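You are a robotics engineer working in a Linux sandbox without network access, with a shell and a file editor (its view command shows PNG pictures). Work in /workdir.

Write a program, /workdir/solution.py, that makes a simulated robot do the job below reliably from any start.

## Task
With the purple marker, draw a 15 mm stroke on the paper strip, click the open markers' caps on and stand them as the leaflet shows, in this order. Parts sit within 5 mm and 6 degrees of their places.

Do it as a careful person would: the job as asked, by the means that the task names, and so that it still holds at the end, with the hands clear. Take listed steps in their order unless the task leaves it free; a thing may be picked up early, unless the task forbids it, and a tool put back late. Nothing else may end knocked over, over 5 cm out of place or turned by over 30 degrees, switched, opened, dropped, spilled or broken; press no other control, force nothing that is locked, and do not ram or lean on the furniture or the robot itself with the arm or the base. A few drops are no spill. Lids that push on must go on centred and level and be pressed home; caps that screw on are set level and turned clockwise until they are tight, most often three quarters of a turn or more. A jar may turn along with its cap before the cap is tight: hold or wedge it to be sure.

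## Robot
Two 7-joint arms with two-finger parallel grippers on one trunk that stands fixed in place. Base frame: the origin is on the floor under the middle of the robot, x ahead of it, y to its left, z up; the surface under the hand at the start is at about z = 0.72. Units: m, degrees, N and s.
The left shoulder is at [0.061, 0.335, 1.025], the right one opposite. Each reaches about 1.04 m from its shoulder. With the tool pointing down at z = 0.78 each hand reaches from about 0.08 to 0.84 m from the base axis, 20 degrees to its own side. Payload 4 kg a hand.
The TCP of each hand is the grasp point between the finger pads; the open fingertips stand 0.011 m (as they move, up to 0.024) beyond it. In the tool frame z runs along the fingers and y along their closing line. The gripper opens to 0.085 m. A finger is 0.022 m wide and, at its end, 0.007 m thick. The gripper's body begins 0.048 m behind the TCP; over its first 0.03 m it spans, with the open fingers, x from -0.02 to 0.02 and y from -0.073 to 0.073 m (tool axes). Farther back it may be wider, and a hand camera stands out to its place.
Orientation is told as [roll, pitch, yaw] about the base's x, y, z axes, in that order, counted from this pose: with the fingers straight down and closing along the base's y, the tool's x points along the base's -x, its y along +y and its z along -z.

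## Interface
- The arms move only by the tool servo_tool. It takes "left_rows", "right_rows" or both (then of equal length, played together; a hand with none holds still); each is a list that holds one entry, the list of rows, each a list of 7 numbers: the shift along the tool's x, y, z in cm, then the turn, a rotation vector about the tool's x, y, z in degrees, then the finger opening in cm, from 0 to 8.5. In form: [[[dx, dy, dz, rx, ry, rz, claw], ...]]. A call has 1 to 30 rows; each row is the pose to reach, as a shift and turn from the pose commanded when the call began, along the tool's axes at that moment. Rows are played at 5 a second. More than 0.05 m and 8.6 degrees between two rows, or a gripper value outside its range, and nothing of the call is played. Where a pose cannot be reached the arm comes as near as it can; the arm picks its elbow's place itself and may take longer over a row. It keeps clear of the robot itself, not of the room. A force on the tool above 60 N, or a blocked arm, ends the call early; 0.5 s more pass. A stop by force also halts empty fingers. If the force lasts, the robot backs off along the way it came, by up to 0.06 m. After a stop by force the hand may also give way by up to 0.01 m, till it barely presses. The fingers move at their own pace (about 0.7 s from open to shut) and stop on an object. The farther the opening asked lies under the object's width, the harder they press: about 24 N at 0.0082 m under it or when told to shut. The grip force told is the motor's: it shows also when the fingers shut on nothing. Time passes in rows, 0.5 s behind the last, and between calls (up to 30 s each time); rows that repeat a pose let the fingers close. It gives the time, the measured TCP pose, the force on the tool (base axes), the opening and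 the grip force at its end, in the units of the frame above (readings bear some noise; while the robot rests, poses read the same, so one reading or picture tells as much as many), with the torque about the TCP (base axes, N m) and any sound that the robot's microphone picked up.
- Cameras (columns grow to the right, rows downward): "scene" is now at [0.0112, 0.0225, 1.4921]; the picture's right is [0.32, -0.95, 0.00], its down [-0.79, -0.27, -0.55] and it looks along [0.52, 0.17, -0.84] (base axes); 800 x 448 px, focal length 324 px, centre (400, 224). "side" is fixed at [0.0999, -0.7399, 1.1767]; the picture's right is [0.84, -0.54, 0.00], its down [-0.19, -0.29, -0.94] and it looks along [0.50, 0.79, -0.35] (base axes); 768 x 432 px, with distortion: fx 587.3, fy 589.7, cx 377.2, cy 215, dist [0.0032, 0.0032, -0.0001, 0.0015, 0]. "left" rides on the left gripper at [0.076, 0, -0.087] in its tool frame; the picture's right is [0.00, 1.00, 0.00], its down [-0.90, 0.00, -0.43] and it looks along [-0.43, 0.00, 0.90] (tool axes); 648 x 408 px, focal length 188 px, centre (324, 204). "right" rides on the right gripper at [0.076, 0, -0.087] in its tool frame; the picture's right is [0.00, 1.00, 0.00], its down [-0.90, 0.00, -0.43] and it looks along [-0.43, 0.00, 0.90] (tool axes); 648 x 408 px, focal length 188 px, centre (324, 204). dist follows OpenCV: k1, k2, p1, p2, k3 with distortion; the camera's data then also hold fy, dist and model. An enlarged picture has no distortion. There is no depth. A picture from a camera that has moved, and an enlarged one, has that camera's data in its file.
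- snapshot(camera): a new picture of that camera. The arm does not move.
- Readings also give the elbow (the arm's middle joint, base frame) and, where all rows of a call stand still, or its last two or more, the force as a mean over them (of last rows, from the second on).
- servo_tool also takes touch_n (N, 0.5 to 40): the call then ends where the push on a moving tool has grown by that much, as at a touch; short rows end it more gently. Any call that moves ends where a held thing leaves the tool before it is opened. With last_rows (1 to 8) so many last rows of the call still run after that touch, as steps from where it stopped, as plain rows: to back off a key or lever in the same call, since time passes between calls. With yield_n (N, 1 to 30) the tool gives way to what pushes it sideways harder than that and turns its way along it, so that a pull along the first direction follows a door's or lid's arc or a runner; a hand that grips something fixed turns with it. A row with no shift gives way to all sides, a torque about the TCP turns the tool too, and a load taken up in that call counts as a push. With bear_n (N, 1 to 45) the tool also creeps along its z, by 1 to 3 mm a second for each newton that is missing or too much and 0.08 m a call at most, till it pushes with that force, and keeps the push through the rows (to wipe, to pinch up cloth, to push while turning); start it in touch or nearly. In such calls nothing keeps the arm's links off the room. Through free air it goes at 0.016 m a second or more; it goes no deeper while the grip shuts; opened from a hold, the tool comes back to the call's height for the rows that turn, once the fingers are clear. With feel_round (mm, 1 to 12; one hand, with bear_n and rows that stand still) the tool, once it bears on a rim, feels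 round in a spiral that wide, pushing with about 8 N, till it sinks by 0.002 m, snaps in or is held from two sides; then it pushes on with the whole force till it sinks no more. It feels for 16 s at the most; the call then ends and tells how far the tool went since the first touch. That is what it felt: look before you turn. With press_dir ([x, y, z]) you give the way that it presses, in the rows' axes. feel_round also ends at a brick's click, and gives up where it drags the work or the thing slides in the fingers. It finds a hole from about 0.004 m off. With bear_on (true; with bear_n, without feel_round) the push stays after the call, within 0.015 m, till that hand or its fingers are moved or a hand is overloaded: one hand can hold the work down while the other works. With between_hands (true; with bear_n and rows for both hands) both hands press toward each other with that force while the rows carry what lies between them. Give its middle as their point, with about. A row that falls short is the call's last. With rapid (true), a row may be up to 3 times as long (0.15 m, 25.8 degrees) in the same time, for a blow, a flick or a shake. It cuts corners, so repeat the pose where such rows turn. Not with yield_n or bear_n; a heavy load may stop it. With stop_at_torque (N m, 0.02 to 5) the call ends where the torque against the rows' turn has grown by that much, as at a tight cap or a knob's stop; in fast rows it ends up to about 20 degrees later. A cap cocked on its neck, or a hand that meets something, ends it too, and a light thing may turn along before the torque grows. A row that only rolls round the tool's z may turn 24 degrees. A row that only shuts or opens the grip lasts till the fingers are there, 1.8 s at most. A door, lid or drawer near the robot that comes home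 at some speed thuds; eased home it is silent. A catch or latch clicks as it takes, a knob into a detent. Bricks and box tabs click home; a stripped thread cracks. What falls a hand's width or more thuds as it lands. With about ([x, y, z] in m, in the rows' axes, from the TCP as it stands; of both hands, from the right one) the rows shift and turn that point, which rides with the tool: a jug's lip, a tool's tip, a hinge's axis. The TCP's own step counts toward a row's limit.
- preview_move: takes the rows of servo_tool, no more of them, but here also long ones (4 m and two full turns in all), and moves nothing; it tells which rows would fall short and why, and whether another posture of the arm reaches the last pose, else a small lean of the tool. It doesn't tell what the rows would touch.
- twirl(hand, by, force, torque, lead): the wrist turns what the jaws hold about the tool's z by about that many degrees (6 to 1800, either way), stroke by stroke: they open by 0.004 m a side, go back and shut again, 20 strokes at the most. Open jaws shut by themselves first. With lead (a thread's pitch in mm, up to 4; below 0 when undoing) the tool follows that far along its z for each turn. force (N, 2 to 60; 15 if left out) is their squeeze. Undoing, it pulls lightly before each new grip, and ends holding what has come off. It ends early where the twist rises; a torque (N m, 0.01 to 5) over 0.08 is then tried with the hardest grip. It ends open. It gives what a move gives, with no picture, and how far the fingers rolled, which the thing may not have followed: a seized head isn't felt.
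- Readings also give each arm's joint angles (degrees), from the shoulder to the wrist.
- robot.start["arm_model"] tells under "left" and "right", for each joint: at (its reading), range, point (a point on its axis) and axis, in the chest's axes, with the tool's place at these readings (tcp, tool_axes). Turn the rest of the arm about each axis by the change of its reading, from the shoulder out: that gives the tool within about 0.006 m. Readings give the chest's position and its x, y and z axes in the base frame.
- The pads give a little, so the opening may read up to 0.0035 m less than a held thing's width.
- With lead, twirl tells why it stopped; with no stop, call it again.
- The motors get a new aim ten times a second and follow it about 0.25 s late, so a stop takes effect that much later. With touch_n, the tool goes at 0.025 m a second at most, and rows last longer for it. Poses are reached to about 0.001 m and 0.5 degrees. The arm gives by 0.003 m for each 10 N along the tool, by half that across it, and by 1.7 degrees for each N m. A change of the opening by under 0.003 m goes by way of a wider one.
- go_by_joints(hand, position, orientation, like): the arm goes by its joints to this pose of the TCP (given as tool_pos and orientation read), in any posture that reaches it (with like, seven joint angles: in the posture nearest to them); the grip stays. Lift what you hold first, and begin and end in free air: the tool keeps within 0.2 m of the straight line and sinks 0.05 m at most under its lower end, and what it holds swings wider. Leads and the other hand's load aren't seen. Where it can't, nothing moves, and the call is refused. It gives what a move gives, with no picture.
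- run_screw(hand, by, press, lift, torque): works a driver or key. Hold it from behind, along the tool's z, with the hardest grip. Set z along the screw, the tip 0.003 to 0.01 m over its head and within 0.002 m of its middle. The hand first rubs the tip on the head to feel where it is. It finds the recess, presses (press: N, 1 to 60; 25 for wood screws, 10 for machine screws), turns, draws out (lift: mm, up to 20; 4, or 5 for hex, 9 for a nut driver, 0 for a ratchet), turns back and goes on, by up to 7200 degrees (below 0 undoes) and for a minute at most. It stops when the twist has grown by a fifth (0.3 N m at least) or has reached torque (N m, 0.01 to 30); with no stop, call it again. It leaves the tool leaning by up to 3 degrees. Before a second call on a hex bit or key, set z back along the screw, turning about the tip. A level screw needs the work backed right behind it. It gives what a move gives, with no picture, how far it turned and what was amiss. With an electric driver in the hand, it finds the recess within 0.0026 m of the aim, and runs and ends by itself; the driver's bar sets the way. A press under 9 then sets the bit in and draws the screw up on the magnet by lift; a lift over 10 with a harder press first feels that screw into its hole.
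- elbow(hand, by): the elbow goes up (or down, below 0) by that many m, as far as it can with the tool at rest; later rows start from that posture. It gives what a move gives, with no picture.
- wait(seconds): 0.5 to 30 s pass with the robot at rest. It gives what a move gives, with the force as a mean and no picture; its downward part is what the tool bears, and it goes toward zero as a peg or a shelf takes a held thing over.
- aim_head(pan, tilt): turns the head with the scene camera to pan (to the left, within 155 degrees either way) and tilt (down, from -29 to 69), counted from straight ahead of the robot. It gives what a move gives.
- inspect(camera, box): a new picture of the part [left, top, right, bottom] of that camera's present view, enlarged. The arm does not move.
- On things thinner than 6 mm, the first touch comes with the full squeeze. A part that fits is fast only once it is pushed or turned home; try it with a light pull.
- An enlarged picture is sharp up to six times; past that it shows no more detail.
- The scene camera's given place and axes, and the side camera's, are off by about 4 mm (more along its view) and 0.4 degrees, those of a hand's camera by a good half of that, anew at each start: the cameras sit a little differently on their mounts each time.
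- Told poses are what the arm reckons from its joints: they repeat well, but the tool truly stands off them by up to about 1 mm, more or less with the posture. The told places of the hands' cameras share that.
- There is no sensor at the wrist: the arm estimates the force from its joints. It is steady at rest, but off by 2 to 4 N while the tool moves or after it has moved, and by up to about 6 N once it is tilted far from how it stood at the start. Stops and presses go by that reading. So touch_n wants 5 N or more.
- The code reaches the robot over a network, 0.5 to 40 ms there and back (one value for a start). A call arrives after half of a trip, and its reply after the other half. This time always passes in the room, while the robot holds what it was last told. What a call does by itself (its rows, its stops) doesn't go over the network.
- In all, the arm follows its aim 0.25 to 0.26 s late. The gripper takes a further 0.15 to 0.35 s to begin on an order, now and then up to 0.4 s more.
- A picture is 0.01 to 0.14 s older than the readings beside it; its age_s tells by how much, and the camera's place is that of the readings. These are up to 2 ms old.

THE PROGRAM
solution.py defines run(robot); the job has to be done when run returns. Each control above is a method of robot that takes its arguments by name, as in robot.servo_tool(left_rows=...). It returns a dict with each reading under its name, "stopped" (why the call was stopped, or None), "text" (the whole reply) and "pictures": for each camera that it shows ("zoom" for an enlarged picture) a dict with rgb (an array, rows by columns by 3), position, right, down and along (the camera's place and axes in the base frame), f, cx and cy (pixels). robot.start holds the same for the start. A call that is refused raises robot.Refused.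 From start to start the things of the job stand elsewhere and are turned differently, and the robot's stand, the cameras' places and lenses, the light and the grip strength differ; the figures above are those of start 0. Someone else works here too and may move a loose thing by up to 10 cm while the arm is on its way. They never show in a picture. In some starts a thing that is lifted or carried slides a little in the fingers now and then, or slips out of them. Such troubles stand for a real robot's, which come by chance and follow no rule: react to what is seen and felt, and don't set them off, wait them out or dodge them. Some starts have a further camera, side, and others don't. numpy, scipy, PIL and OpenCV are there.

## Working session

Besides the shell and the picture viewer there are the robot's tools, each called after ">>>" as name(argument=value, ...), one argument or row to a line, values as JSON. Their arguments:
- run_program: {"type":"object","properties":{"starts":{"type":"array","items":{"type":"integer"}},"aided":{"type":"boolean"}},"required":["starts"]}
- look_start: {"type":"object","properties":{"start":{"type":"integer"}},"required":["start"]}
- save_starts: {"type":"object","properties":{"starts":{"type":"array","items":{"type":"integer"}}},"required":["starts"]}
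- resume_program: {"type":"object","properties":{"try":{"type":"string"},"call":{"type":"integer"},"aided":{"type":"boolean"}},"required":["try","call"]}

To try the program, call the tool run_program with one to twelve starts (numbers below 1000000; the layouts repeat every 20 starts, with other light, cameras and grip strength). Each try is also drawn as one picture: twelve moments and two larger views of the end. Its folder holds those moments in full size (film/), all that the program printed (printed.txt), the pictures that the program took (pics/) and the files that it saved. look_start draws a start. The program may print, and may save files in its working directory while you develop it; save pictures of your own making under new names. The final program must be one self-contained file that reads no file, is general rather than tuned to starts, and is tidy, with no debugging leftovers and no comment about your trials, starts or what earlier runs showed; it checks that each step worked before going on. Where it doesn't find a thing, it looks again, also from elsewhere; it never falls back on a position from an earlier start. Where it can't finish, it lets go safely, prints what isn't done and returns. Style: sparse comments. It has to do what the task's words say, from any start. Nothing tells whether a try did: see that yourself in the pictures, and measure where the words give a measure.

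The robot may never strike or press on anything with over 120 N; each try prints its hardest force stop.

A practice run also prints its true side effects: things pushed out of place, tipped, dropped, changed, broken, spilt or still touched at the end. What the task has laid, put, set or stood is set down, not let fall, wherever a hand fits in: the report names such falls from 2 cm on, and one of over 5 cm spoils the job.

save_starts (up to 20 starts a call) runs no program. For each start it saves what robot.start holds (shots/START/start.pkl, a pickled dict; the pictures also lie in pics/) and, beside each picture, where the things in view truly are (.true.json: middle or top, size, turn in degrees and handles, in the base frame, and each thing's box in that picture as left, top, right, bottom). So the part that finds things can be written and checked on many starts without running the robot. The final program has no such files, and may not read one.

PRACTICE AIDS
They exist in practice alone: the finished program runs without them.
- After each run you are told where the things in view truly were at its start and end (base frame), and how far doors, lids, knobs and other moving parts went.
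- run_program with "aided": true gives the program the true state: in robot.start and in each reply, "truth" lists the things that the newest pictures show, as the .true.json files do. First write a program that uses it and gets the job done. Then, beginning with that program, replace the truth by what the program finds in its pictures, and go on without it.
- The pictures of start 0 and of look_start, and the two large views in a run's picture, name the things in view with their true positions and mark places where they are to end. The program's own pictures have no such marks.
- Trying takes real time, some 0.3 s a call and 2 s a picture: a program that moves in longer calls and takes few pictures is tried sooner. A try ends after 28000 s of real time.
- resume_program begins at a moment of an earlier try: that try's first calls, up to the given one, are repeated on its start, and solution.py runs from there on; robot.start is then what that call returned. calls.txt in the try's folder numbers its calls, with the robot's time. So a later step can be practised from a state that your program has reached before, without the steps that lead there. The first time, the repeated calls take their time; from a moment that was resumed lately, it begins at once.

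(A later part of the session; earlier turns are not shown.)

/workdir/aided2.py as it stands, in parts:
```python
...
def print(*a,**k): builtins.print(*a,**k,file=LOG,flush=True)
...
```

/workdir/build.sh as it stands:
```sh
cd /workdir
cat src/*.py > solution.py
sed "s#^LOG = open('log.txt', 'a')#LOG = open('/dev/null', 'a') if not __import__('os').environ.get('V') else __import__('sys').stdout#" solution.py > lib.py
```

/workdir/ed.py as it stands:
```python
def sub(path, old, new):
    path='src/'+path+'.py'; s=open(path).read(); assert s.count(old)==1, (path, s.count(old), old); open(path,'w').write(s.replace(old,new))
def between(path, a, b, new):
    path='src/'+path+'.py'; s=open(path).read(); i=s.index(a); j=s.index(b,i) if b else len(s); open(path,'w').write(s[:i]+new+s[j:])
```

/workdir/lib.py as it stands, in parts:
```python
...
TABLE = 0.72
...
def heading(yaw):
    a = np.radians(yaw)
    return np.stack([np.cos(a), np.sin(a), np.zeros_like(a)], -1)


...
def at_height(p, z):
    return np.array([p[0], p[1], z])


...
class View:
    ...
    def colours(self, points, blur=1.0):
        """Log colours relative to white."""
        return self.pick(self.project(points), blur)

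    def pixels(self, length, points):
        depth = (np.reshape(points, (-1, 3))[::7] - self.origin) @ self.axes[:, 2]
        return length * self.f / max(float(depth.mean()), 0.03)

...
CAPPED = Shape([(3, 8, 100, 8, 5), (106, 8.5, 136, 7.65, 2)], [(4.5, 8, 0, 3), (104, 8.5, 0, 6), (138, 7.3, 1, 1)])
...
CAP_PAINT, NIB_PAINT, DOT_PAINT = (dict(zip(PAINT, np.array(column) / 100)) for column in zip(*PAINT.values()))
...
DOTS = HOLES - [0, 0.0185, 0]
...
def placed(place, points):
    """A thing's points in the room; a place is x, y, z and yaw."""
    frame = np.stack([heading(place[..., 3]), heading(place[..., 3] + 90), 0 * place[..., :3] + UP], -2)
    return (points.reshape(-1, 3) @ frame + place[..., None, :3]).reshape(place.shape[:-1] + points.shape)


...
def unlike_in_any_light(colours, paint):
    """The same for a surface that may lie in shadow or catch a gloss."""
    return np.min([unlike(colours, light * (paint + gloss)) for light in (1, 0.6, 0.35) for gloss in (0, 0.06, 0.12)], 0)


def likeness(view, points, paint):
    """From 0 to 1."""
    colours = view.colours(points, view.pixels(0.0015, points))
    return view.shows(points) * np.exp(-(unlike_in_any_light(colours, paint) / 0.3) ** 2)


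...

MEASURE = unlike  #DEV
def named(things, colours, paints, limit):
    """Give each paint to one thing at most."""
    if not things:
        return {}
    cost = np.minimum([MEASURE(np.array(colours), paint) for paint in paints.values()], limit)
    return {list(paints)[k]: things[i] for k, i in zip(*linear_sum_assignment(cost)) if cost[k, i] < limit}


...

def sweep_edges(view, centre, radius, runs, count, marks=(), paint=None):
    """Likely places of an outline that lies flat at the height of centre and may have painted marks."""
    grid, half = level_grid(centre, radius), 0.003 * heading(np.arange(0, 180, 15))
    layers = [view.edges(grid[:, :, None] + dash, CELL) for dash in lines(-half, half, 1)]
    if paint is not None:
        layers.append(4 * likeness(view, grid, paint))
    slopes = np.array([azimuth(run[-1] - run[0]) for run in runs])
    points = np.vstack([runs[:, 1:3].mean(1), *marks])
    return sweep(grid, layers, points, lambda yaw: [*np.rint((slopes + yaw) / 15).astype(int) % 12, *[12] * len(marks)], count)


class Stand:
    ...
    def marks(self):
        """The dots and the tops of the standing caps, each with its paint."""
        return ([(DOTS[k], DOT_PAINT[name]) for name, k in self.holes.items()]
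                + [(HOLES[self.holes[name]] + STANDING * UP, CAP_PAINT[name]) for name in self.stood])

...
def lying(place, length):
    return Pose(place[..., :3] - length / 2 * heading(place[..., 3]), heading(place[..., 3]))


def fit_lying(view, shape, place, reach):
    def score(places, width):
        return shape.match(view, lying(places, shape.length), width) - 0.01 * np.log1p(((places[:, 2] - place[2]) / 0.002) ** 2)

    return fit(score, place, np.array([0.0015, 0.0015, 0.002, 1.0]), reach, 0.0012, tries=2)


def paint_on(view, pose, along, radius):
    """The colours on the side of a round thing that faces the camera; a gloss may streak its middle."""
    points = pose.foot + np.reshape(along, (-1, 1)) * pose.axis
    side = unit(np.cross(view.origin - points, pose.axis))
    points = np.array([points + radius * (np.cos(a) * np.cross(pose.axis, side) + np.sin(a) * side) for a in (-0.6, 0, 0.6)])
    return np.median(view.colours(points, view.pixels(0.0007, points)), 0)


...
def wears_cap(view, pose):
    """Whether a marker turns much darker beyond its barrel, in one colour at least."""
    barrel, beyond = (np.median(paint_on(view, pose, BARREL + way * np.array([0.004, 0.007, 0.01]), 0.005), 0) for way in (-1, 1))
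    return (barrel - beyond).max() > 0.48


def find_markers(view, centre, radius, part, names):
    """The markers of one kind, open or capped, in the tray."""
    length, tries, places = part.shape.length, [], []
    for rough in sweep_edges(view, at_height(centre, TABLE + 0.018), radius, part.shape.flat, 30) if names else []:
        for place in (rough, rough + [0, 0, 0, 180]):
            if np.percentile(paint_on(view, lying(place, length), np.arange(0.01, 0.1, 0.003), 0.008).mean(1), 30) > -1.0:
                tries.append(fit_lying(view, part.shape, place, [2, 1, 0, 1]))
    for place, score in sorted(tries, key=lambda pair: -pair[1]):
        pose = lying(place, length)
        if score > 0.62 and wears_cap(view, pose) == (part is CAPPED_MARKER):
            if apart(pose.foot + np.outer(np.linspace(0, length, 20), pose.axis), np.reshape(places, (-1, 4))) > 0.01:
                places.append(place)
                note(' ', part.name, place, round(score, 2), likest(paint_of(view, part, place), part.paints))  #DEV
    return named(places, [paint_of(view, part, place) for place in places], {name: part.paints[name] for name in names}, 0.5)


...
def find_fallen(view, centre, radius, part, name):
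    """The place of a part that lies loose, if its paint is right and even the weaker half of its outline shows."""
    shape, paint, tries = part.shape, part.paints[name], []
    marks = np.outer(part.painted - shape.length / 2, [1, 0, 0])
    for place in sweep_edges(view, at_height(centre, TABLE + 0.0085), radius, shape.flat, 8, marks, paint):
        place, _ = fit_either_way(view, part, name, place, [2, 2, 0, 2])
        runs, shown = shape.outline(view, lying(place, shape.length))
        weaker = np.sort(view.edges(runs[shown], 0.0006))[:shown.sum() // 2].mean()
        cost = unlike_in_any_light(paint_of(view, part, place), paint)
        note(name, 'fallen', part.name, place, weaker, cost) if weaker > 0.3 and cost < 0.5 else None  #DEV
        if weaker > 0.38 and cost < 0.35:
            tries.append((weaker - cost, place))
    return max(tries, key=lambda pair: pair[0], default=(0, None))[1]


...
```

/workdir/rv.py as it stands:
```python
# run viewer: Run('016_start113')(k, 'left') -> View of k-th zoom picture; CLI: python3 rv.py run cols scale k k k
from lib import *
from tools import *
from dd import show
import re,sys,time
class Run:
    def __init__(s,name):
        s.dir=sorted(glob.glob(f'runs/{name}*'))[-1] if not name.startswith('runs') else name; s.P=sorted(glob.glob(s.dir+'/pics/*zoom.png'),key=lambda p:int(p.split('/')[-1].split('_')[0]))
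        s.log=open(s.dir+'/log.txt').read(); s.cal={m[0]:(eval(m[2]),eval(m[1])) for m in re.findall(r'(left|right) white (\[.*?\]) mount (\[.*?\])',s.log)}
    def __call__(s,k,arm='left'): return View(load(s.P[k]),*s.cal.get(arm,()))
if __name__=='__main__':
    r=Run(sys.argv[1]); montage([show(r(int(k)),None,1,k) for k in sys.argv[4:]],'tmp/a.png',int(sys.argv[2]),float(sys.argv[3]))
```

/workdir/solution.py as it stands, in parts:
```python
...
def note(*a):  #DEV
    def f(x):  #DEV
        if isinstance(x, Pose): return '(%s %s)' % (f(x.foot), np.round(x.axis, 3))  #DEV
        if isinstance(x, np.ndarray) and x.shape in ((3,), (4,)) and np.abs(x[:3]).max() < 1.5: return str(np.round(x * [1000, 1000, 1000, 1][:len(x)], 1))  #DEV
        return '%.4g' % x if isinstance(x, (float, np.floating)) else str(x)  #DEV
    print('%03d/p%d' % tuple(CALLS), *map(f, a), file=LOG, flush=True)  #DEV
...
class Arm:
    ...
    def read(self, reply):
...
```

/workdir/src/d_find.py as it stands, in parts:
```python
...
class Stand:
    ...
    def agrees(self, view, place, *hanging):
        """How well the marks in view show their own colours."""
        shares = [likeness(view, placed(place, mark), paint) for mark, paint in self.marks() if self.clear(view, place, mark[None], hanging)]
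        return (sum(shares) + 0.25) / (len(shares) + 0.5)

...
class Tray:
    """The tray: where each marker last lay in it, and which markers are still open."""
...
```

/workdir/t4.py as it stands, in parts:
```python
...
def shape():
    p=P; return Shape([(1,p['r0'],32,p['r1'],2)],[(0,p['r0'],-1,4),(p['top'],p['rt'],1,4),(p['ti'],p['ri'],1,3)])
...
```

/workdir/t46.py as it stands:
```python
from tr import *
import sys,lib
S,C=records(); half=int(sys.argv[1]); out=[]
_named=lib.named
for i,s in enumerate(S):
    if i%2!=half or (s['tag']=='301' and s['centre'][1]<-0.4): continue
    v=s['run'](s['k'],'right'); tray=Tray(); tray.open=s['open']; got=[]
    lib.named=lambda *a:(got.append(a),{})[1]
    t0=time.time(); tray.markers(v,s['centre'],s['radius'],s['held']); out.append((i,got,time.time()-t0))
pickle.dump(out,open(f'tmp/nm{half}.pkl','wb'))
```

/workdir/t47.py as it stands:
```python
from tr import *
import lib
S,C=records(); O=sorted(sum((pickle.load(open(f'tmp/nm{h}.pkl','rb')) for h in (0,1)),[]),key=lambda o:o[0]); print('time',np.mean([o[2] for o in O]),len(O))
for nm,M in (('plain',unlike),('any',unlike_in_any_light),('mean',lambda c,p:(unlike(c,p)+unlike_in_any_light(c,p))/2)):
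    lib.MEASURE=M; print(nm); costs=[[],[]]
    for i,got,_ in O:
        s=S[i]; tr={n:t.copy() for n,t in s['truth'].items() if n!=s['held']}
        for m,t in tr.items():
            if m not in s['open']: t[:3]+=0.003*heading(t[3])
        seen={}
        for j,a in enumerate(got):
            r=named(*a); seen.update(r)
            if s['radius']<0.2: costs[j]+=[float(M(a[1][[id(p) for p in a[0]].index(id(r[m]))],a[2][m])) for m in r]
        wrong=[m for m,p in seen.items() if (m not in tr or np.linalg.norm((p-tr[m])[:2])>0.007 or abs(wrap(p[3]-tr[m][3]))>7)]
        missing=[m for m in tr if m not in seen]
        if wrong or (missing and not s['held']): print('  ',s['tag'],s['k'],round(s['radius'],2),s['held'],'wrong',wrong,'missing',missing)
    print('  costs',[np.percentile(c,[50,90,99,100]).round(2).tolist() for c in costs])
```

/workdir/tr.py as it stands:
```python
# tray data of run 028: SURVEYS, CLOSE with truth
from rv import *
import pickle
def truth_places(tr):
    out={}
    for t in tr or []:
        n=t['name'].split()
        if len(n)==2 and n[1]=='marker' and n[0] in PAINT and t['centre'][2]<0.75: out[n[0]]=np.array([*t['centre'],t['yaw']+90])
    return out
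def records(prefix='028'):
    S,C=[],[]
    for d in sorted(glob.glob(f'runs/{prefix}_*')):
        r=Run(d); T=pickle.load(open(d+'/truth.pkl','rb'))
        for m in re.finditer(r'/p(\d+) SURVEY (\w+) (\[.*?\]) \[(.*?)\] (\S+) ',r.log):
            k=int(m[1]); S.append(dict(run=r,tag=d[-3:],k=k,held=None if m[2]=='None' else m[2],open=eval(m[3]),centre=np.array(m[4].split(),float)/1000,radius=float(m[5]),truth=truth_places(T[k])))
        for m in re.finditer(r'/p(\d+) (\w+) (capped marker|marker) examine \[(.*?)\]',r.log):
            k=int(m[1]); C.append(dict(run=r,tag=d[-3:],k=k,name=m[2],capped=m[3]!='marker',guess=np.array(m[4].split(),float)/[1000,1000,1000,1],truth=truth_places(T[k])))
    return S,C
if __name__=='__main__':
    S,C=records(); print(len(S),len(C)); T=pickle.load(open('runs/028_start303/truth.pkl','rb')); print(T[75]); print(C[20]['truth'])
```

```bash
cd /workdir; cat > t48.py <<'E'
from tr import *
S,C=records()
for tag,k,n in [('308',89,'grey'),('301',105,'grey'),('317',51,'pink'),('319',87,'pink'),('319',69,'pink')]:
    s=[s for s in S if s['tag']==tag and s['k']==k][0]; v=s['run'](k,'right'); t=s['truth'][n].copy(); t[:3]+=0.003*heading(t[3]); print(tag,k,n,(t*[1000,1000,1000,1]).round().tolist(),(s['centre']*1000).round().tolist(), n in s['open'])
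    for rank,r in enumerate(sweep_edges(v,at_height(s['centre'],TABLE+0.018),s['radius'],CAPPED.flat,60)):
        if abs(r[1]-t[1])<0.012 and abs(r[0]-t[0])<0.05:
            for p in (r,r+[0,0,0,180]):
                q,sc=fit_lying(v,CAPPED,p,[2,1,0,1]); print('   ',rank,(p*[1000,1000,1000,1]).round().tolist(),(q*[1000,1000,1000,1]).round().tolist(),round(sc,2),wears_cap(v,lying(q,0.138)),np.percentile(paint_on(v,lying(p,0.138),np.arange(0.01,0.1,0.003),0.008).mean(1),30).round(2))
    print('   at truth',fit_lying(v,CAPPED,t,[2,1,0,1])[1])
# dots with either measure
import lib
for d in sorted(glob.glob('runs/02[168]_*')):
    r=Run(d); m=re.search(r'/p(\d+) empty stand \[(.*?)\].*\n.*? dots (\{.*?\})',r.log); v=r(int(m[1])); place=np.array(m[2].split(),float)/[1000,1000,1000,1]
    dots=placed(place,DOTS); col=v.colours(dots,v.pixels(0.001,dots)); h=eval(m[3]); out=[]
    for M in (unlike,unlike_in_any_light):
        c=np.array([M(col,p) for p in DOT_PAINT.values()])[:,list(h.values())]; out.append((round(float(np.diag(c).max()),2),round(float(min(c[i,j]+c[j,i]-c[i,i]-c[j,j] for i in range(8) for j in range(i))),2)))
    print(d[-3:],out,end='; ')
E
python3 t48.py | cut -c1-1500
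```

```text
308 89 grey [442.0, -270.0, 738.0, 0.0] [442.0, -284.0, 738.0] False
    15 [418.0, -267.0, 738.0, -135.0] [417.0, -268.0, 738.0, -134.0] 0.52 False -1.99
    15 [418.0, -267.0, 738.0, 45.0] [418.0, -269.0, 738.0, 45.0] 0.5 False -1.84
    21 [446.0, -265.0, 738.0, -45.0] [443.0, -266.0, 737.0, -43.0] 0.48 False -2.02
    21 [446.0, -265.0, 738.0, 135.0] [448.0, -269.0, 737.0, 134.0] 0.45 False -1.73
    45 [474.0, -273.0, 738.0, 129.0] [473.0, -270.0, 739.0, 128.0] 0.45 False -2.09
    45 [474.0, -273.0, 738.0, 309.0] [473.0, -270.0, 738.0, 310.0] 0.41 False -1.78
    49 [398.0, -275.0, 738.0, -114.0] [396.0, -274.0, 738.0, -115.0] 0.49 True -1.91
    49 [398.0, -275.0, 738.0, 66.0] [399.0, -277.0, 737.0, 68.0] 0.47 False -1.85
   at truth 0.7744101867702651
301 105 grey [563.0, -300.0, 738.0, -4.0] [562.0, -321.0, 739.0] False
    13 [551.0, -298.0, 738.0, 141.0] [549.0, -299.0, 738.0, 143.0] 0.46 False -1.73
    13 [551.0, -298.0, 738.0, 321.0] [547.0, -297.0, 737.0, 322.0] 0.5 False -1.76
    24 [541.0, -312.0, 738.0, -129.0] [539.0, -311.0, 739.0, -128.0] 0.46 True -1.55
    24 [541.0, -312.0, 738.0, 51.0] [539.0, -314.0, 737.0, 49.0] 0.43 True -1.63
    33 [529.0, -304.0, 738.0, 51.0] [529.0, -302.0, 738.0, 49.0] 0.42 False -1.65
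    33 [529.0, -304.0, 738.0, 231.0] [529.0, -305.0, 739.0, 232.0] 0.41 True -1.69
    37 [579.0, -296.0, 738.0, 66.0] [585.0, -298.0, 738.0, 64.0] 0.46 True -1.56
    37 [579.0, -296.0, 738.0, 246.0] [582.0, -295.0, 737.0, 246.0] 0.41 False -1.81
    40 [613.0, -296.0, 738.0, 66.0] [610.0, -299.0, 738.0, 65.0] 0.41 True -1.81
    40 [613.0, -296.0, 738.0, 246.0] [610.0, -297.0, 737.0, 244.0] 0.44 False -1.83
    49 [595.0, -306.0, 738.0, 123.0] [593.0, -302.0, 738.0, 124.0] 0.41 False -1.79
    49 [595.0, -306.0, 738.0, 303.0] [592.0, -303.0, 736.0, 305.0] 0.37 False -1.42
    52 [517.0, -306.0, 738.0, -117.0] [519.0, -304.0, 736.0, -120.0] 0.41 True -1.54
    52 [517.0, -306.0, 738.0, 63.0] [522.0, -306.0, 738.0, 64.0] 0.41 False -1.51
   at truth 0.6923102760981457
317 51 pink [522.0, -355.0, 738.0, -2.0] [524.0, -245.0, 738.0] False
    31 [524.0, -354.0, 738.0, -3.0] [521.0, -354.0, 738.0, -2.0] 0.73 True -0.27
    31 [524.0, -354.0, 738.0, 177.0] [526.0, -354.0, 738.0, 178.0] 0.7 False -0.43
   at truth 0.7313980882297156
319 87 pink [640.0, -402.0, 738.0, 2.0] [636.0, -292.0, 739.0] False
    33 [642.0, -401.0, 738.0, 0.0] [639.0, -401.0, 739.0, 2.0] 0.71 True -0.15
    33 [642.0, -401.0, 738.0, 180.0] [643.0, -401.0, 738.0, 182.0] 0.67 False -0.26
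   at truth 0.7136910693092693
319 69 pink [640.0, -402.0, 738.0, 2.0] [636.0, -291.0, 739.0] False
    30 [639.0, -402.0, 738.0, 3.0] [639.0, -401.0, 739.0, 2.0] 0.72 True -0.11
    30 [639.0, -402.0, 738.0, 183.0] [643.0, -401.0, 738.0, 182.0] 0.7 False -0.15
   at truth 0.7246221804332723
210 [(0.42, 0.49), (0.42, 0.43)]; 211 [(0.33, 0.5), (0.33, 0.46)]; 212 [(0.47, 0.41), (0.47, 0.36)]; 213 [(0.36, 0.46), (0.36, 0.41)]; 214 [(0.39, 0.49), (0.39, 0.45)]; 215 [(0.41, 0.45), (0.41, 0.4)]; 216 [(0.37, 0.51), (0.37, 0.49)]; 217 [(0.41, 0.42), (0.41, 0.36)]; 218 [(0.47, 0.38), (0.47, 0.33)]; 219 [(0.39, 0.48), (0.39, 0.44)]; 428 [(0.48, 0.43), (0.48, 0.36)]; 801 [(0.39, 0.49), (0.39, 0.47)]; 922 [(0.53, 0.39), (0.53, 0.34)]; 307 [(0.47, 0.39), (0.47, 0.34)]; 725 [(0.49, 0.41), (0.49, 0.37)]; 440 [(0.32, 0.44), (0.32, 0.39)]; 629 [(0.38, 0.46), (0.38, 0.42)]; 624 [(0.41, 0.45), (0.41, 0.4)]; 983 [(0.34, 0.45), (0.34, 0.39)]; 006 [(0.33, 0.45), (0.33, 0.41)]; 301 [(0.46, 0.43), (0.46, 0.38)]; 303 [(0.37, 0.41), (0.37, 0.36)]; 306 [(0.45, 0.43), (0.45, 0.39)]; 308 [(0.38, 0.46), (0.38, 0.43)]; 312 [(0.51, 0.38), (0.51, 0.33)]; 314 [(0.42, 0.43), (0.42, 0.38)]; 317 [(0.53, 0.35), (0.53, 0.31)]; 319 [(0.53, 0.38), (0.53, 0.34)]; 
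```

```bash
cd /workdir; python3 - <<'E'
from ed import *
sub('d_find',"MEASURE = unlike  #DEV\n","")
sub('d_find',"MEASURE(np.array","unlike_in_any_light(np.array")
sub('d_find','''def sweep_edges(view, centre, radius, runs, count, marks=(), paint=None):
    """Likely places of an outline that lies flat at the height of centre and may have painted marks."""''','''def sweep_edges(view, centre, radius, runs, count, marks=(), rate=None):
    """Likely places of an outline that lies flat at the height of centre; rate scores the colour at its marks."""''')
sub('d_find','''    if paint is not None:
        layers.append(4 * likeness(view, grid, paint))''','''    if rate:
        layers.append(rate(grid))''')
sub('d_find',"shape.flat, 8, marks, paint):","shape.flat, 8, marks, lambda grid: 4 * likeness(view, grid, paint)):")
between('d_find','''    length, tries, places = part.shape.length, [], []''','''    for place, score in sorted''','''    def white(points):
        return view.colours(points).mean(-1) > -1.0

    length, tries, places = part.shape.length, [], []
    barrel = np.outer(np.arange(0.01, 0.1, 0.005) - length / 2, [1, 0, 0])
    for rough in sweep_edges(view, at_height(centre, TABLE + 0.018), radius, part.shape.flat, 30, barrel, white) if names else []:
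        for place in (rough, rough + [0, 0, 0, 180]):
            if white(placed(place, barrel)).mean() > 0.7:
                tries.append(fit_lying(view, part.shape, place, [2, 1, 0, 1]))
''')
E
sh build.sh; (python3 t46.py 0 & python3 t46.py 1; wait) 2>&1 | tail;  sed -i "s/^for nm,M in .*/for nm,M in (('any',unlike_in_any_light),):/" t47.py; python3 t47.py | cut -c1-150
```

```text
time 3.7664092594469096 213
any
   301 7 0.14 None wrong [] missing ['pink']
  costs [[0.07, 0.18, 0.21, 0.24], [0.08, 0.17, 0.21, 0.22]]
```

```bash
cd /workdir; sed -i 's/part.shape.flat, 30, barrel/part.shape.flat, 20, barrel/' src/d_find.py; sh build.sh; (python3 t46.py 0 & python3 t46.py 1; wait) 2>&1 | tail; python3 t47.py | cut -c1-150
cat > spy.py <<'E'


# ---- dev only: log surveys, keep the truth beside each picture ----
_markers = Tray.markers
def markers(self, view, centre, radius, held=None):
    note('SURVEY', held, self.open, np.array(centre[:3]), radius, '')
    return _markers(self, view, centre, radius, held)
Tray.markers = markers
import pickle
TRUTH = {}
class Spy:
    def __init__(s, r): s.r, s.start, s.Refused = r, r.start, r.Refused
    def __getattr__(s, k):
        def call(**kw):
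            r = getattr(s.r, k)(**kw)
            if k == 'inspect':
                TRUTH[len(TRUTH)] = r.get('truth'); pickle.dump(TRUTH, open('truth.pkl', 'wb'))
            return r
        return call
_run = run
def run(robot): _run(Spy(robot))
E
cat src/*.py spy.py > solution.py; python3 -c "
import ast; ast.parse(open('solution.py').read())"; rm -rf keep/src_029; cp -r src keep/src_029
```

```text
time 2.993512555467131 213
any
   301 7 0.14 None wrong [] missing ['pink']
  costs [[0.07, 0.18, 0.21, 0.24], [0.08, 0.17, 0.21, 0.22]]
```

>>> run_program(
  starts=[320,321,322,324,325,326,327,328,329,330],
  aided=true,
)

```text
start 320: the program ran to its end; ended at 1342 s after 751 calls; force stops 0; side effects: none; picture: runs/029_start320/film.png
truly, at the start (base frame, m): purple marker middle [0.485, -0.075, 0.738], turned -93.0 degrees; paper strip middle [0.625, 0.073, 0.724], its own corners [[0.476, 0.118, 0.722], [0.477, 0.024, 0.736], [0.774, 0.028, 0.733], [0.773, 0.123, 0.721]], 100% lying open; bamboo stand middle [0.54, 0.195, 0.743], turned -87.0 degrees; yellow marker middle [0.479, -0.168, 0.738], turned -93.0 degrees; orange marker middle [0.488, -0.013, 0.738], turned -93.0 degrees; pink marker middle [0.475, -0.23, 0.738], turned -94.0 degrees; lime marker middle [0.481, -0.137, 0.738], turned -94.0 degrees; teal marker middle [0.487, -0.044, 0.738], turned -94.0 degrees; brown marker middle [0.477, -0.197, 0.738], turned -93.0 degrees; grey marker middle [0.483, -0.106, 0.738], turned -93.0 degrees; yellow marker cap middle [0.516, 0.468, 0.745], turned -94.0 degrees; orange marker cap middle [0.557, 0.423, 0.745], turned -94.0 degrees; pink marker cap middle [0.521, 0.551, 0.745], turned -94.0 degrees; purple marker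 cap middle [0.563, 0.507, 0.745], turned -94.0 degrees; lime marker cap middle [0.514, 0.426, 0.745], turned -94.0 degrees; teal marker cap middle [0.565, 0.549, 0.745], turned -94.0 degrees
truly, at the end (base frame, m): purple marker middle [0.572, 0.133, 0.794], turned 28.0 degrees; paper strip middle [0.625, 0.072, 0.724], its own corners [[0.476, 0.118, 0.722], [0.477, 0.024, 0.736], [0.774, 0.028, 0.733], [0.773, 0.123, 0.721]], 100% lying open; bamboo stand middle [0.54, 0.195, 0.743], turned -87.0 degrees; yellow marker middle [0.567, 0.259, 0.794], turned 31.0 degrees; orange marker middle [0.569, 0.218, 0.794], turned -13.0 degrees; pink marker middle [0.57, 0.176, 0.794], turned 23.0 degrees; lime marker middle [0.521, 0.257, 0.794], turned 10.0 degrees; teal marker middle [0.523, 0.215, 0.794], turned 9.0 degrees; brown marker middle [0.525, 0.174, 0.794], turned -36.0 degrees; grey marker middle [0.526, 0.132, 0.794], turned -13.0 degrees; yellow marker cap middle [0.567, 0.259, 0.849], turned -94.0 degrees; orange marker cap middle [0.569, 0.218, 0.849], turned -92.0 degrees; pink marker cap middle [0.57, 0.176, 0.849], turned -79.0 degrees; purple marker cap middle [0.572, 0.133, 0.849], turned -97.0 degrees; lime marker cap middle [0.521, 0.257, 0.849], turned -93.0 degrees; teal marker cap middle [0.523, 0.215, 0.849], turned -93.0 degrees
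All done.

start 321: the program ran to its end; ended at 1263 s after 727 calls; force stops 0; side effects: none; picture: runs/029_start321/film.png
truly, at the start (base frame, m): purple marker middle [0.566, -0.268, 0.738], turned -94.0 degrees; paper strip middle [0.725, -0.128, 0.724], its own corners [[0.576, -0.082, 0.722], [0.578, -0.175, 0.739], [0.869, -0.168, 0.747], [0.872, -0.077, 0.727]], 100% lying open; bamboo stand middle [0.624, 0.001, 0.743], turned 99.0 degrees; yellow marker middle [0.558, -0.361, 0.738], turned -94.0 degrees; orange marker middle [0.57, -0.206, 0.738], turned -94.0 degrees; pink marker middle [0.553, -0.423, 0.738], turned -95.0 degrees; lime marker middle [0.561, -0.33, 0.738], turned -95.0 degrees; teal marker middle [0.568, -0.237, 0.738], turned -95.0 degrees; brown marker middle [0.556, -0.39, 0.738], turned -94.0 degrees; grey marker middle [0.563, -0.299, 0.738], turned -94.0 degrees; yellow marker cap middle [0.606, 0.274, 0.745], turned -94.0 degrees; orange marker cap middle [0.647, 0.228, 0.745], turned -94.0 degrees; pink marker cap middle [0.613, 0.357, 0.745], turned -94.0 degrees; purple marker cap middle [0.653, 0.312, 0.745], turned -94.0 degrees; lime marker cap middle [0.603, 0.232, 0.745], turned -94.0 degrees; teal marker cap middle [0.657, 0.354, 0.745], turned -94.0 degrees
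truly, at the end (base frame, m): purple marker middle [0.586, 0.059, 0.794], turned 30.0 degrees; paper strip middle [0.725, -0.128, 0.724], its own corners [[0.576, -0.083, 0.722], [0.578, -0.176, 0.739], [0.868, -0.168, 0.747], [0.873, -0.076, 0.727]], 100% lying open; bamboo stand middle [0.624, 0.001, 0.743], turned 99.0 degrees; yellow marker middle [0.605, -0.065, 0.794], turned 30.0 degrees; orange marker middle [0.598, -0.024, 0.794], turned -14.0 degrees; pink marker middle [0.591, 0.018, 0.794], turned 7.0 degrees; lime marker middle [0.651, -0.059, 0.794], turned 9.0 degrees; teal marker middle [0.644, -0.017, 0.794], turned 8.0 degrees; brown marker middle [0.637, 0.025, 0.794], turned -35.0 degrees; grey marker middle [0.631, 0.066, 0.794], turned -13.0 degrees; yellow marker cap middle [0.605, -0.065, 0.849], turned -96.0 degrees; orange marker cap middle [0.598, -0.024, 0.849], turned -92.0 degrees; pink marker cap middle [0.591, 0.018, 0.849], turned -96.0 degrees; purple marker cap middle [0.586, 0.059, 0.849], turned -97.0 degrees; lime marker cap middle [0.651, -0.059, 0.849], turned -94.0 degrees; teal marker cap middle [0.644, -0.017, 0.849], turned -97.0 degrees
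All done.

start 322: the program ran to its end; ended at 1224 s after 728 calls; force stops 0; side effects: none; picture: runs/029_start322/film.png
truly, at the start (base frame, m): purple marker middle [0.528, -0.128, 0.738], turned -94.0 degrees; paper strip middle [0.676, 0.077, 0.724], its own corners [[0.53, 0.13, 0.722], [0.526, 0.036, 0.735], [0.822, 0.029, 0.746], [0.826, 0.119, 0.72]], 100% lying open; bamboo stand middle [0.615, 0.212, 0.743], turned 173.0 degrees; yellow marker middle [0.522, -0.221, 0.738], turned -94.0 degrees; orange marker middle [0.532, -0.066, 0.738], turned -94.0 degrees; pink marker middle [0.518, -0.283, 0.738], turned -94.0 degrees; lime marker middle [0.524, -0.19, 0.738], turned -94.0 degrees; teal marker middle [0.53, -0.097, 0.738], turned -94.0 degrees; brown marker middle [0.52, -0.25, 0.738], turned -94.0 degrees; grey marker middle [0.526, -0.159, 0.738], turned -94.0 degrees; yellow marker cap middle [0.562, 0.414, 0.745], turned -94.0 degrees; orange marker cap middle [0.603, 0.369, 0.745], turned -94.0 degrees; pink marker cap middle [0.568, 0.498, 0.745], turned -94.0 degrees; purple marker cap middle [0.609, 0.453, 0.745], turned -94.0 degrees; lime marker cap middle [0.56, 0.372, 0.745], turned -94.0 degrees; teal marker cap middle [0.612, 0.495, 0.745], turned -94.0 degrees
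truly, at the end (base frame, m): purple marker middle [0.549, 0.191, 0.794], turned 32.0 degrees; paper strip middle [0.677, 0.078, 0.724], its own corners [[0.531, 0.133, 0.722], [0.526, 0.04, 0.735], [0.822, 0.026, 0.744], [0.828, 0.117, 0.72]], 100% lying open; bamboo stand middle [0.615, 0.212, 0.743], turned 173.0 degrees; yellow marker middle [0.674, 0.176, 0.794], turned 31.0 degrees; orange marker middle [0.632, 0.181, 0.794], turned -13.0 degrees; pink marker middle [0.591, 0.186, 0.794], turned 9.0 degrees; lime marker middle [0.679, 0.223, 0.794], turned 8.0 degrees; teal marker middle [0.638, 0.227, 0.794], turned 8.0 degrees; brown marker middle [0.597, 0.232, 0.794], turned -38.0 degrees; grey marker middle [0.554, 0.237, 0.794], turned -15.0 degrees; yellow marker cap middle [0.674, 0.176, 0.85], turned -94.0 degrees; orange marker cap middle [0.632, 0.181, 0.85], turned -95.0 degrees; pink marker cap middle [0.59, 0.186, 0.849], turned -94.0 degrees; purple marker cap middle [0.549, 0.191, 0.849], turned -93.0 degrees; lime marker cap middle [0.679, 0.223, 0.85], turned -94.0 degrees; teal marker cap middle [0.638, 0.227, 0.85], turned -95.0 degrees
All done.

start 324: the program ran to its end; ended at 1275 s after 756 calls; force stops 0; side effects: none; picture: runs/029_start324/film.png
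truly, at the start (base frame, m): purple marker middle [0.512, -0.195, 0.738], turned -93.0 degrees; paper strip middle [0.675, -0.027, 0.724], its own corners [[0.526, 0.019, 0.72], [0.527, -0.074, 0.738], [0.824, -0.072, 0.733], [0.823, 0.023, 0.72]], 100% lying open; bamboo stand middle [0.635, 0.141, 0.745], turned 50.0 degrees; yellow marker middle [0.508, -0.288, 0.738], turned -93.0 degrees; orange marker middle [0.515, -0.133, 0.738], turned -93.0 degrees; pink marker middle [0.505, -0.35, 0.738], turned -93.0 degrees; lime marker middle [0.51, -0.257, 0.738], turned -93.0 degrees; teal marker middle [0.514, -0.164, 0.738], turned -93.0 degrees; brown marker middle [0.507, -0.317, 0.738], turned -93.0 degrees; grey marker middle [0.511, -0.226, 0.738], turned -93.0 degrees; yellow marker cap middle [0.535, 0.348, 0.745], turned -93.0 degrees; orange marker cap middle [0.577, 0.304, 0.745], turned -93.0 degrees; pink marker cap middle [0.539, 0.432, 0.745], turned -93.0 degrees; purple marker cap middle [0.581, 0.388, 0.745], turned -93.0 degrees; lime marker cap middle [0.534, 0.306, 0.745], turned -93.0 degrees; teal marker cap middle [0.583, 0.43, 0.745], turned -93.0 degrees
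truly, at the end (base frame, m): purple marker middle [0.652, 0.208, 0.796], turned 32.0 degrees; paper strip middle [0.674, -0.027, 0.724], its own corners [[0.525, 0.019, 0.72], [0.526, -0.074, 0.738], [0.823, -0.073, 0.733], [0.822, 0.022, 0.72]], 100% lying open; bamboo stand middle [0.634, 0.141, 0.745], turned 50.0 degrees; yellow marker middle [0.571, 0.111, 0.794], turned 36.0 degrees; orange marker middle [0.598, 0.144, 0.795], turned -13.0 degrees; pink marker middle [0.625, 0.176, 0.795], turned 10.0 degrees; lime marker middle [0.606, 0.082, 0.794], turned 32.0 degrees; teal marker middle [0.633, 0.114, 0.795], turned 8.0 degrees; brown marker middle [0.66, 0.146, 0.796], turned 8.0 degrees; grey marker middle [0.687, 0.179, 0.796], turned -13.0 degrees; yellow marker cap middle [0.57, 0.111, 0.849], turned -88.0 degrees; orange marker cap middle [0.597, 0.144, 0.85], turned -93.0 degrees; pink marker cap middle [0.624, 0.176, 0.851], turned -92.0 degrees; purple marker cap middle [0.651, 0.207, 0.851], turned -93.0 degrees; lime marker cap middle [0.605, 0.082, 0.85], turned -69.0 degrees; teal marker cap middle [0.632, 0.114, 0.85], turned -93.0 degrees
the grey cap is not where it was; looking again
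All done.

start 325: the program ran to its end; ended at 1214 s after 730 calls; force stops 0; side effects: none; picture: runs/029_start325/film.png
truly, at the start (base frame, m): purple marker middle [0.508, -0.132, 0.738], turned -92.0 degrees; paper strip middle [0.675, 0.023, 0.724], its own corners [[0.526, 0.069, 0.72], [0.527, -0.024, 0.738], [0.824, -0.022, 0.733], [0.823, 0.073, 0.72]], 100% lying open; bamboo stand middle [0.561, 0.176, 0.743], turned 109.0 degrees; yellow marker middle [0.505, -0.225, 0.738], turned -92.0 degrees; orange marker middle [0.511, -0.07, 0.738], turned -92.0 degrees; pink marker middle [0.502, -0.287, 0.738], turned -92.0 degrees; lime marker middle [0.506, -0.194, 0.738], turned -92.0 degrees; teal marker middle [0.51, -0.101, 0.738], turned -92.0 degrees; brown marker middle [0.503, -0.255, 0.738], turned -92.0 degrees; grey marker middle [0.507, -0.163, 0.738], turned -92.0 degrees; yellow marker cap middle [0.529, 0.411, 0.745], turned -92.0 degrees; orange marker cap middle [0.571, 0.367, 0.745], turned -92.0 degrees; pink marker cap middle [0.532, 0.495, 0.745], turned -92.0 degrees; purple marker cap middle [0.574, 0.451, 0.745], turned -92.0 degrees; lime marker cap middle [0.527, 0.369, 0.745], turned -92.0 degrees; teal marker cap middle [0.576, 0.493, 0.745], turned -92.0 degrees
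truly, at the end (base frame, m): purple marker middle [0.513, 0.225, 0.794], turned 30.0 degrees; paper strip middle [0.674, 0.023, 0.724], its own corners [[0.525, 0.069, 0.72], [0.527, -0.024, 0.738], [0.824, -0.022, 0.733], [0.822, 0.073, 0.72]], 100% lying open; bamboo stand middle [0.561, 0.176, 0.743], turned 109.0 degrees; yellow marker middle [0.555, 0.106, 0.794], turned 33.0 degrees; orange marker middle [0.541, 0.146, 0.794], turned -13.0 degrees; pink marker middle [0.527, 0.185, 0.794], turned 8.0 degrees; lime marker middle [0.598, 0.122, 0.794], turned 9.0 degrees; teal marker middle [0.584, 0.162, 0.794], turned 8.0 degrees; brown marker middle [0.57, 0.202, 0.794], turned -33.0 degrees; grey marker middle [0.556, 0.241, 0.794], turned -14.0 degrees; yellow marker cap middle [0.555, 0.106, 0.849], turned -89.0 degrees; orange marker cap middle [0.541, 0.146, 0.849], turned -91.0 degrees; pink marker cap middle [0.527, 0.185, 0.849], turned -93.0 degrees; purple marker cap middle [0.513, 0.225, 0.849], turned -93.0 degrees; lime marker cap middle [0.598, 0.122, 0.849], turned -92.0 degrees; teal marker cap middle [0.584, 0.162, 0.849], turned -93.0 degrees
All done.

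start 326: the program ran to its end; ended at 1268 s after 726 calls; force stops 0; side effects: none; picture: runs/029_start326/film.png
truly, at the start (base frame, m): purple marker middle [0.529, -0.279, 0.738], turned -90.0 degrees; paper strip middle [0.675, -0.078, 0.728], its own corners [[0.526, -0.034, 0.724], [0.536, -0.114, 0.769], [0.824, -0.12, 0.742], [0.821, -0.026, 0.724]], 96% lying open; bamboo stand middle [0.628, -0.004, 0.743], turned 104.0 degrees; yellow marker middle [0.528, -0.372, 0.738], turned -90.0 degrees; orange marker middle [0.529, -0.217, 0.738], turned -90.0 degrees; pink marker middle [0.528, -0.434, 0.738], turned -90.0 degrees; lime marker middle [0.529, -0.341, 0.738], turned -90.0 degrees; teal marker middle [0.529, -0.248, 0.738], turned -90.0 degrees; brown marker middle [0.528, -0.402, 0.738], turned -90.0 degrees; grey marker middle [0.529, -0.31, 0.738], turned -90.0 degrees; yellow marker cap middle [0.529, 0.264, 0.745], turned -90.0 degrees; orange marker cap middle [0.573, 0.222, 0.745], turned -90.0 degrees; pink marker cap middle [0.53, 0.348, 0.745], turned -90.0 degrees; purple marker cap middle [0.573, 0.306, 0.745], turned -90.0 degrees; lime marker cap middle [0.529, 0.222, 0.745], turned -90.0 degrees; teal marker cap middle [0.574, 0.348, 0.745], turned -90.0 degrees
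truly, at the end (base frame, m): purple marker middle [0.584, 0.051, 0.794], turned 34.0 degrees; paper strip middle [0.671, -0.083, 0.73], its own corners [[0.53, -0.042, 0.762], [0.561, -0.122, 0.793], [0.815, -0.13, 0.73], [0.814, -0.034, 0.724]], 93% lying open; bamboo stand middle [0.629, -0.003, 0.743], turned 105.0 degrees; yellow marker middle [0.618, -0.071, 0.794], turned 35.0 degrees; orange marker middle [0.606, -0.031, 0.794], turned -36.0 degrees; pink marker middle [0.595, 0.009, 0.794], turned 12.0 degrees; lime marker middle [0.661, -0.059, 0.794], turned 9.0 degrees; teal marker middle [0.65, -0.019, 0.794], turned 11.0 degrees; brown marker middle [0.639, 0.022, 0.794], turned -35.0 degrees; grey marker middle [0.629, 0.062, 0.794], turned -12.0 degrees; yellow marker cap middle [0.617, -0.071, 0.849], turned -87.0 degrees; orange marker cap middle [0.606, -0.031, 0.849], turned -97.0 degrees; pink marker cap middle [0.595, 0.009, 0.849], turned -86.0 degrees; purple marker cap middle [0.584, 0.051, 0.849], turned -88.0 degrees; lime marker cap middle [0.661, -0.059, 0.85], turned -95.0 degrees; teal marker cap middle [0.65, -0.019, 0.85], turned -87.0 degrees
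All done.

start 327: the program ran to its end; ended at 1289 s after 771 calls; force stops 0; side effects: none; picture: runs/029_start327/film.png
truly, at the start (base frame, m): purple marker middle [0.572, -0.124, 0.738], turned -86.0 degrees; paper strip middle [0.675, 0.023, 0.724], its own corners [[0.526, 0.069, 0.72], [0.527, -0.024, 0.738], [0.824, -0.022, 0.733], [0.823, 0.073, 0.72]], 100% lying open; bamboo stand middle [0.629, 0.192, 0.745], turned -174.0 degrees; yellow marker middle [0.578, -0.217, 0.738], turned -86.0 degrees; orange marker middle [0.568, -0.062, 0.738], turned -86.0 degrees; pink marker middle [0.582, -0.279, 0.738], turned -86.0 degrees; lime marker middle [0.576, -0.186, 0.738], turned -86.0 degrees; teal marker middle [0.57, -0.093, 0.738], turned -86.0 degrees; brown marker middle [0.58, -0.246, 0.738], turned -86.0 degrees; grey marker middle [0.574, -0.155, 0.738], turned -86.0 degrees; yellow marker cap middle [0.537, 0.418, 0.745], turned -86.0 degrees; orange marker cap middle [0.583, 0.379, 0.745], turned -86.0 degrees; pink marker cap middle [0.532, 0.502, 0.745], turned -86.0 degrees; purple marker cap middle [0.578, 0.463, 0.745], turned -86.0 degrees; lime marker cap middle [0.539, 0.376, 0.745], turned -86.0 degrees; teal marker cap middle [0.576, 0.505, 0.745], turned -86.0 degrees
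truly, at the end (base frame, m): purple marker middle [0.569, 0.156, 0.794], turned 33.0 degrees; paper strip middle [0.675, 0.022, 0.724], its own corners [[0.526, 0.069, 0.72], [0.527, -0.024, 0.738], [0.824, -0.023, 0.733], [0.823, 0.072, 0.72]], 100% lying open; bamboo stand middle [0.629, 0.192, 0.745], turned -173.0 degrees; yellow marker middle [0.694, 0.171, 0.796], turned 31.0 degrees; orange marker middle [0.652, 0.166, 0.796], turned -14.0 degrees; pink marker middle [0.61, 0.16, 0.795], turned 10.0 degrees; lime marker middle [0.688, 0.215, 0.796], turned 7.0 degrees; teal marker middle [0.646, 0.211, 0.796], turned 9.0 degrees; brown marker middle [0.605, 0.206, 0.795], turned -33.0 degrees; grey marker middle [0.563, 0.202, 0.794], turned -13.0 degrees; yellow marker cap middle [0.693, 0.171, 0.852], turned -86.0 degrees; orange marker cap middle [0.651, 0.166, 0.851], turned -83.0 degrees; pink marker cap middle [0.609, 0.16, 0.85], turned -84.0 degrees; purple marker cap middle [0.568, 0.156, 0.849], turned -85.0 degrees; lime marker cap middle [0.687, 0.215, 0.852], turned -88.0 degrees; teal marker cap middle [0.645, 0.211, 0.851], turned -85.0 degrees
All done.

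start 328: the program ran to its end; ended at 1327 s after 746 calls; force stops 0; side effects: none; picture: runs/029_start328/film.png
truly, at the start (base frame, m): purple marker middle [0.442, -0.237, 0.738], turned -90.0 degrees; paper strip middle [0.575, -0.077, 0.724], its own corners [[0.426, -0.032, 0.722], [0.427, -0.126, 0.735], [0.724, -0.122, 0.732], [0.723, -0.027, 0.721]], 100% lying open; bamboo stand middle [0.467, 0.002, 0.743], turned -137.0 degrees; yellow marker middle [0.442, -0.33, 0.738], turned -90.0 degrees; orange marker middle [0.443, -0.175, 0.738], turned -90.0 degrees; pink marker middle [0.442, -0.392, 0.738], turned -90.0 degrees; lime marker middle [0.442, -0.299, 0.738], turned -90.0 degrees; teal marker middle [0.443, -0.206, 0.738], turned -90.0 degrees; brown marker middle [0.442, -0.359, 0.738], turned -90.0 degrees; grey marker middle [0.442, -0.268, 0.738], turned -90.0 degrees; yellow marker cap middle [0.444, 0.306, 0.745], turned -90.0 degrees; orange marker cap middle [0.487, 0.264, 0.745], turned -90.0 degrees; pink marker cap middle [0.444, 0.39, 0.745], turned -90.0 degrees; purple marker cap middle [0.488, 0.348, 0.745], turned -90.0 degrees; lime marker cap middle [0.443, 0.264, 0.745], turned -90.0 degrees; teal marker cap middle [0.488, 0.39, 0.745], turned -90.0 degrees
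truly, at the end (base frame, m): purple marker middle [0.441, -0.061, 0.794], turned 32.0 degrees; paper strip middle [0.575, -0.078, 0.724], its own corners [[0.426, -0.032, 0.722], [0.428, -0.127, 0.733], [0.725, -0.122, 0.733], [0.723, -0.027, 0.721]], 100% lying open; bamboo stand middle [0.467, 0.002, 0.743], turned -137.0 degrees; yellow marker middle [0.533, 0.025, 0.794], turned 34.0 degrees; orange marker middle [0.502, -0.003, 0.794], turned -12.0 degrees; pink marker middle [0.472, -0.033, 0.794], turned 10.0 degrees; lime marker middle [0.501, 0.059, 0.794], turned 9.0 degrees; teal marker middle [0.471, 0.029, 0.794], turned 10.0 degrees; brown marker middle [0.44, 0.001, 0.794], turned -13.0 degrees; grey marker middle [0.41, -0.028, 0.794], turned -14.0 degrees; yellow marker cap middle [0.533, 0.025, 0.849], turned -87.0 degrees; orange marker cap middle [0.502, -0.003, 0.849], turned -86.0 degrees; pink marker cap middle [0.472, -0.033, 0.849], turned -86.0 degrees; purple marker cap middle [0.441, -0.061, 0.849], turned -90.0 degrees; lime marker cap middle [0.501, 0.059, 0.849], turned -88.0 degrees; teal marker cap middle [0.471, 0.029, 0.849], turned -88.0 degrees
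All done.

start 329: the program ran to its end; ended at 1206 s after 726 calls; force stops 0; side effects: none; picture: runs/029_start329/film.png
truly, at the start (base frame, m): purple marker middle [0.593, -0.213, 0.738], turned -91.0 degrees; paper strip middle [0.715, -0.023, 0.724], its own corners [[0.569, 0.031, 0.722], [0.565, -0.063, 0.735], [0.861, -0.067, 0.75], [0.866, 0.02, 0.72]], 100% lying open; bamboo stand middle [0.691, 0.163, 0.745], turned -9.0 degrees; yellow marker middle [0.591, -0.306, 0.738], turned -91.0 degrees; orange marker middle [0.594, -0.151, 0.738], turned -91.0 degrees; pink marker middle [0.59, -0.368, 0.738], turned -91.0 degrees; lime marker middle [0.592, -0.275, 0.738], turned -91.0 degrees; teal marker middle [0.594, -0.182, 0.738], turned -91.0 degrees; brown marker middle [0.591, -0.335, 0.738], turned -91.0 degrees; grey marker middle [0.593, -0.244, 0.738], turned -91.0 degrees; yellow marker cap middle [0.601, 0.331, 0.745], turned -91.0 degrees; orange marker cap middle [0.645, 0.288, 0.745], turned -91.0 degrees; pink marker cap middle [0.603, 0.415, 0.745], turned -91.0 degrees; purple marker cap middle [0.646, 0.372, 0.745], turned -91.0 degrees; lime marker cap middle [0.601, 0.289, 0.745], turned -91.0 degrees; teal marker cap middle [0.647, 0.414, 0.745], turned -91.0 degrees
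truly, at the end (base frame, m): purple marker middle [0.757, 0.183, 0.796], turned 31.0 degrees; paper strip middle [0.715, -0.023, 0.724], its own corners [[0.568, 0.031, 0.722], [0.565, -0.063, 0.735], [0.86, -0.067, 0.749], [0.865, 0.02, 0.72]], 100% lying open; bamboo stand middle [0.691, 0.163, 0.745], turned -9.0 degrees; yellow marker middle [0.633, 0.203, 0.794], turned 33.0 degrees; orange marker middle [0.675, 0.196, 0.795], turned -13.0 degrees; pink marker middle [0.716, 0.19, 0.795], turned 8.0 degrees; lime marker middle [0.625, 0.157, 0.794], turned 14.0 degrees; teal marker middle [0.667, 0.151, 0.795], turned 9.0 degrees; brown marker middle [0.708, 0.144, 0.796], turned -35.0 degrees; grey marker middle [0.75, 0.137, 0.796], turned -13.0 degrees; yellow marker cap middle [0.632, 0.204, 0.849], turned -89.0 degrees; orange marker cap middle [0.674, 0.197, 0.85], turned -90.0 degrees; pink marker cap middle [0.715, 0.19, 0.851], turned -94.0 degrees; purple marker cap middle [0.757, 0.183, 0.851], turned -92.0 degrees; lime marker cap middle [0.624, 0.158, 0.85], turned -86.0 degrees; teal marker cap middle [0.666, 0.152, 0.85], turned -92.0 degrees
All done.

start 330: the program ran to its end; ended at 1981 s after 1293 calls; force stops 0; side effects: none; picture: runs/029_start330/film.png
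truly, at the start (base frame, m): purple marker middle [0.518, -0.216, 0.738], turned -88.0 degrees; paper strip middle [0.625, -0.028, 0.726], its own corners [[0.476, 0.018, 0.72], [0.477, -0.075, 0.738], [0.774, -0.071, 0.741], [0.773, 0.023, 0.724]], 100% lying open; bamboo stand middle [0.572, 0.063, 0.745], turned -23.0 degrees; yellow marker middle [0.521, -0.309, 0.738], turned -88.0 degrees; orange marker middle [0.517, -0.154, 0.738], turned -88.0 degrees; pink marker middle [0.522, -0.371, 0.738], turned -89.0 degrees; lime marker middle [0.52, -0.278, 0.738], turned -89.0 degrees; teal marker middle [0.517, -0.185, 0.738], turned -89.0 degrees; brown marker middle [0.522, -0.339, 0.738], turned -88.0 degrees; grey marker middle [0.519, -0.247, 0.738], turned -88.0 degrees; yellow marker cap middle [0.502, 0.327, 0.745], turned -88.0 degrees; orange marker cap middle [0.547, 0.286, 0.745], turned -88.0 degrees; pink marker cap middle [0.5, 0.411, 0.745], turned -88.0 degrees; purple marker cap middle [0.545, 0.37, 0.745], turned -88.0 degrees; lime marker cap middle [0.503, 0.285, 0.745], turned -88.0 degrees; teal marker cap middle [0.544, 0.412, 0.745], turned -88.0 degrees
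truly, at the end (base frame, m): purple marker middle [0.64, 0.066, 0.796], turned 54.0 degrees; paper strip middle [0.626, -0.028, 0.727], its own corners [[0.476, 0.017, 0.72], [0.478, -0.076, 0.738], [0.775, -0.07, 0.742], [0.773, 0.023, 0.724]], 100% lying open; bamboo stand middle [0.571, 0.062, 0.745], turned -23.0 degrees; yellow marker middle [0.524, 0.115, 0.794], turned 33.0 degrees; orange marker middle [0.562, 0.098, 0.795], turned -35.0 degrees; pink marker middle [0.601, 0.082, 0.795], turned 11.0 degrees; lime marker middle [0.506, 0.072, 0.795], turned 10.0 degrees; teal marker middle [0.545, 0.055, 0.795], turned 9.0 degrees; brown marker middle [0.583, 0.04, 0.796], turned -35.0 degrees; grey marker middle [0.623, 0.024, 0.796], turned -13.0 degrees; yellow marker cap middle [0.524, 0.116, 0.849], turned -87.0 degrees; orange marker cap middle [0.562, 0.099, 0.85], turned -106.0 degrees; pink marker cap middle [0.601, 0.083, 0.851], turned -85.0 degrees; purple marker cap middle [0.639, 0.067, 0.851], turned -64.0 degrees; lime marker cap middle [0.505, 0.072, 0.85], turned -86.0 degrees; teal marker cap middle [0.544, 0.056, 0.851], turned -88.0 degrees
the lime marker does not go into its slot; looking again
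the lime marker does not go into its slot; looking again
the lime marker does not go into its slot; looking again
the lime marker does not go into its slot; looking again
the lime marker does not go into its slot; looking again
the teal marker does not go into its slot; looking again
the teal marker does not go into its slot; looking again
the teal marker does not go into its slot; looking again
the teal marker does not go into its slot; looking again
the teal marker does not go into its slot; looking again
the teal marker does not go into its slot; looking again
the grey marker does not go into its slot; looking again
the grey marker does not go into its slot; looking again
the grey marker does not go into its slot; looking again
the grey marker does not go into its slot; looking again
the grey marker does not go into its slot; looking again
the grey marker does not go into its slot; looking again
something is in the way of the hole; looking again
All done.
```

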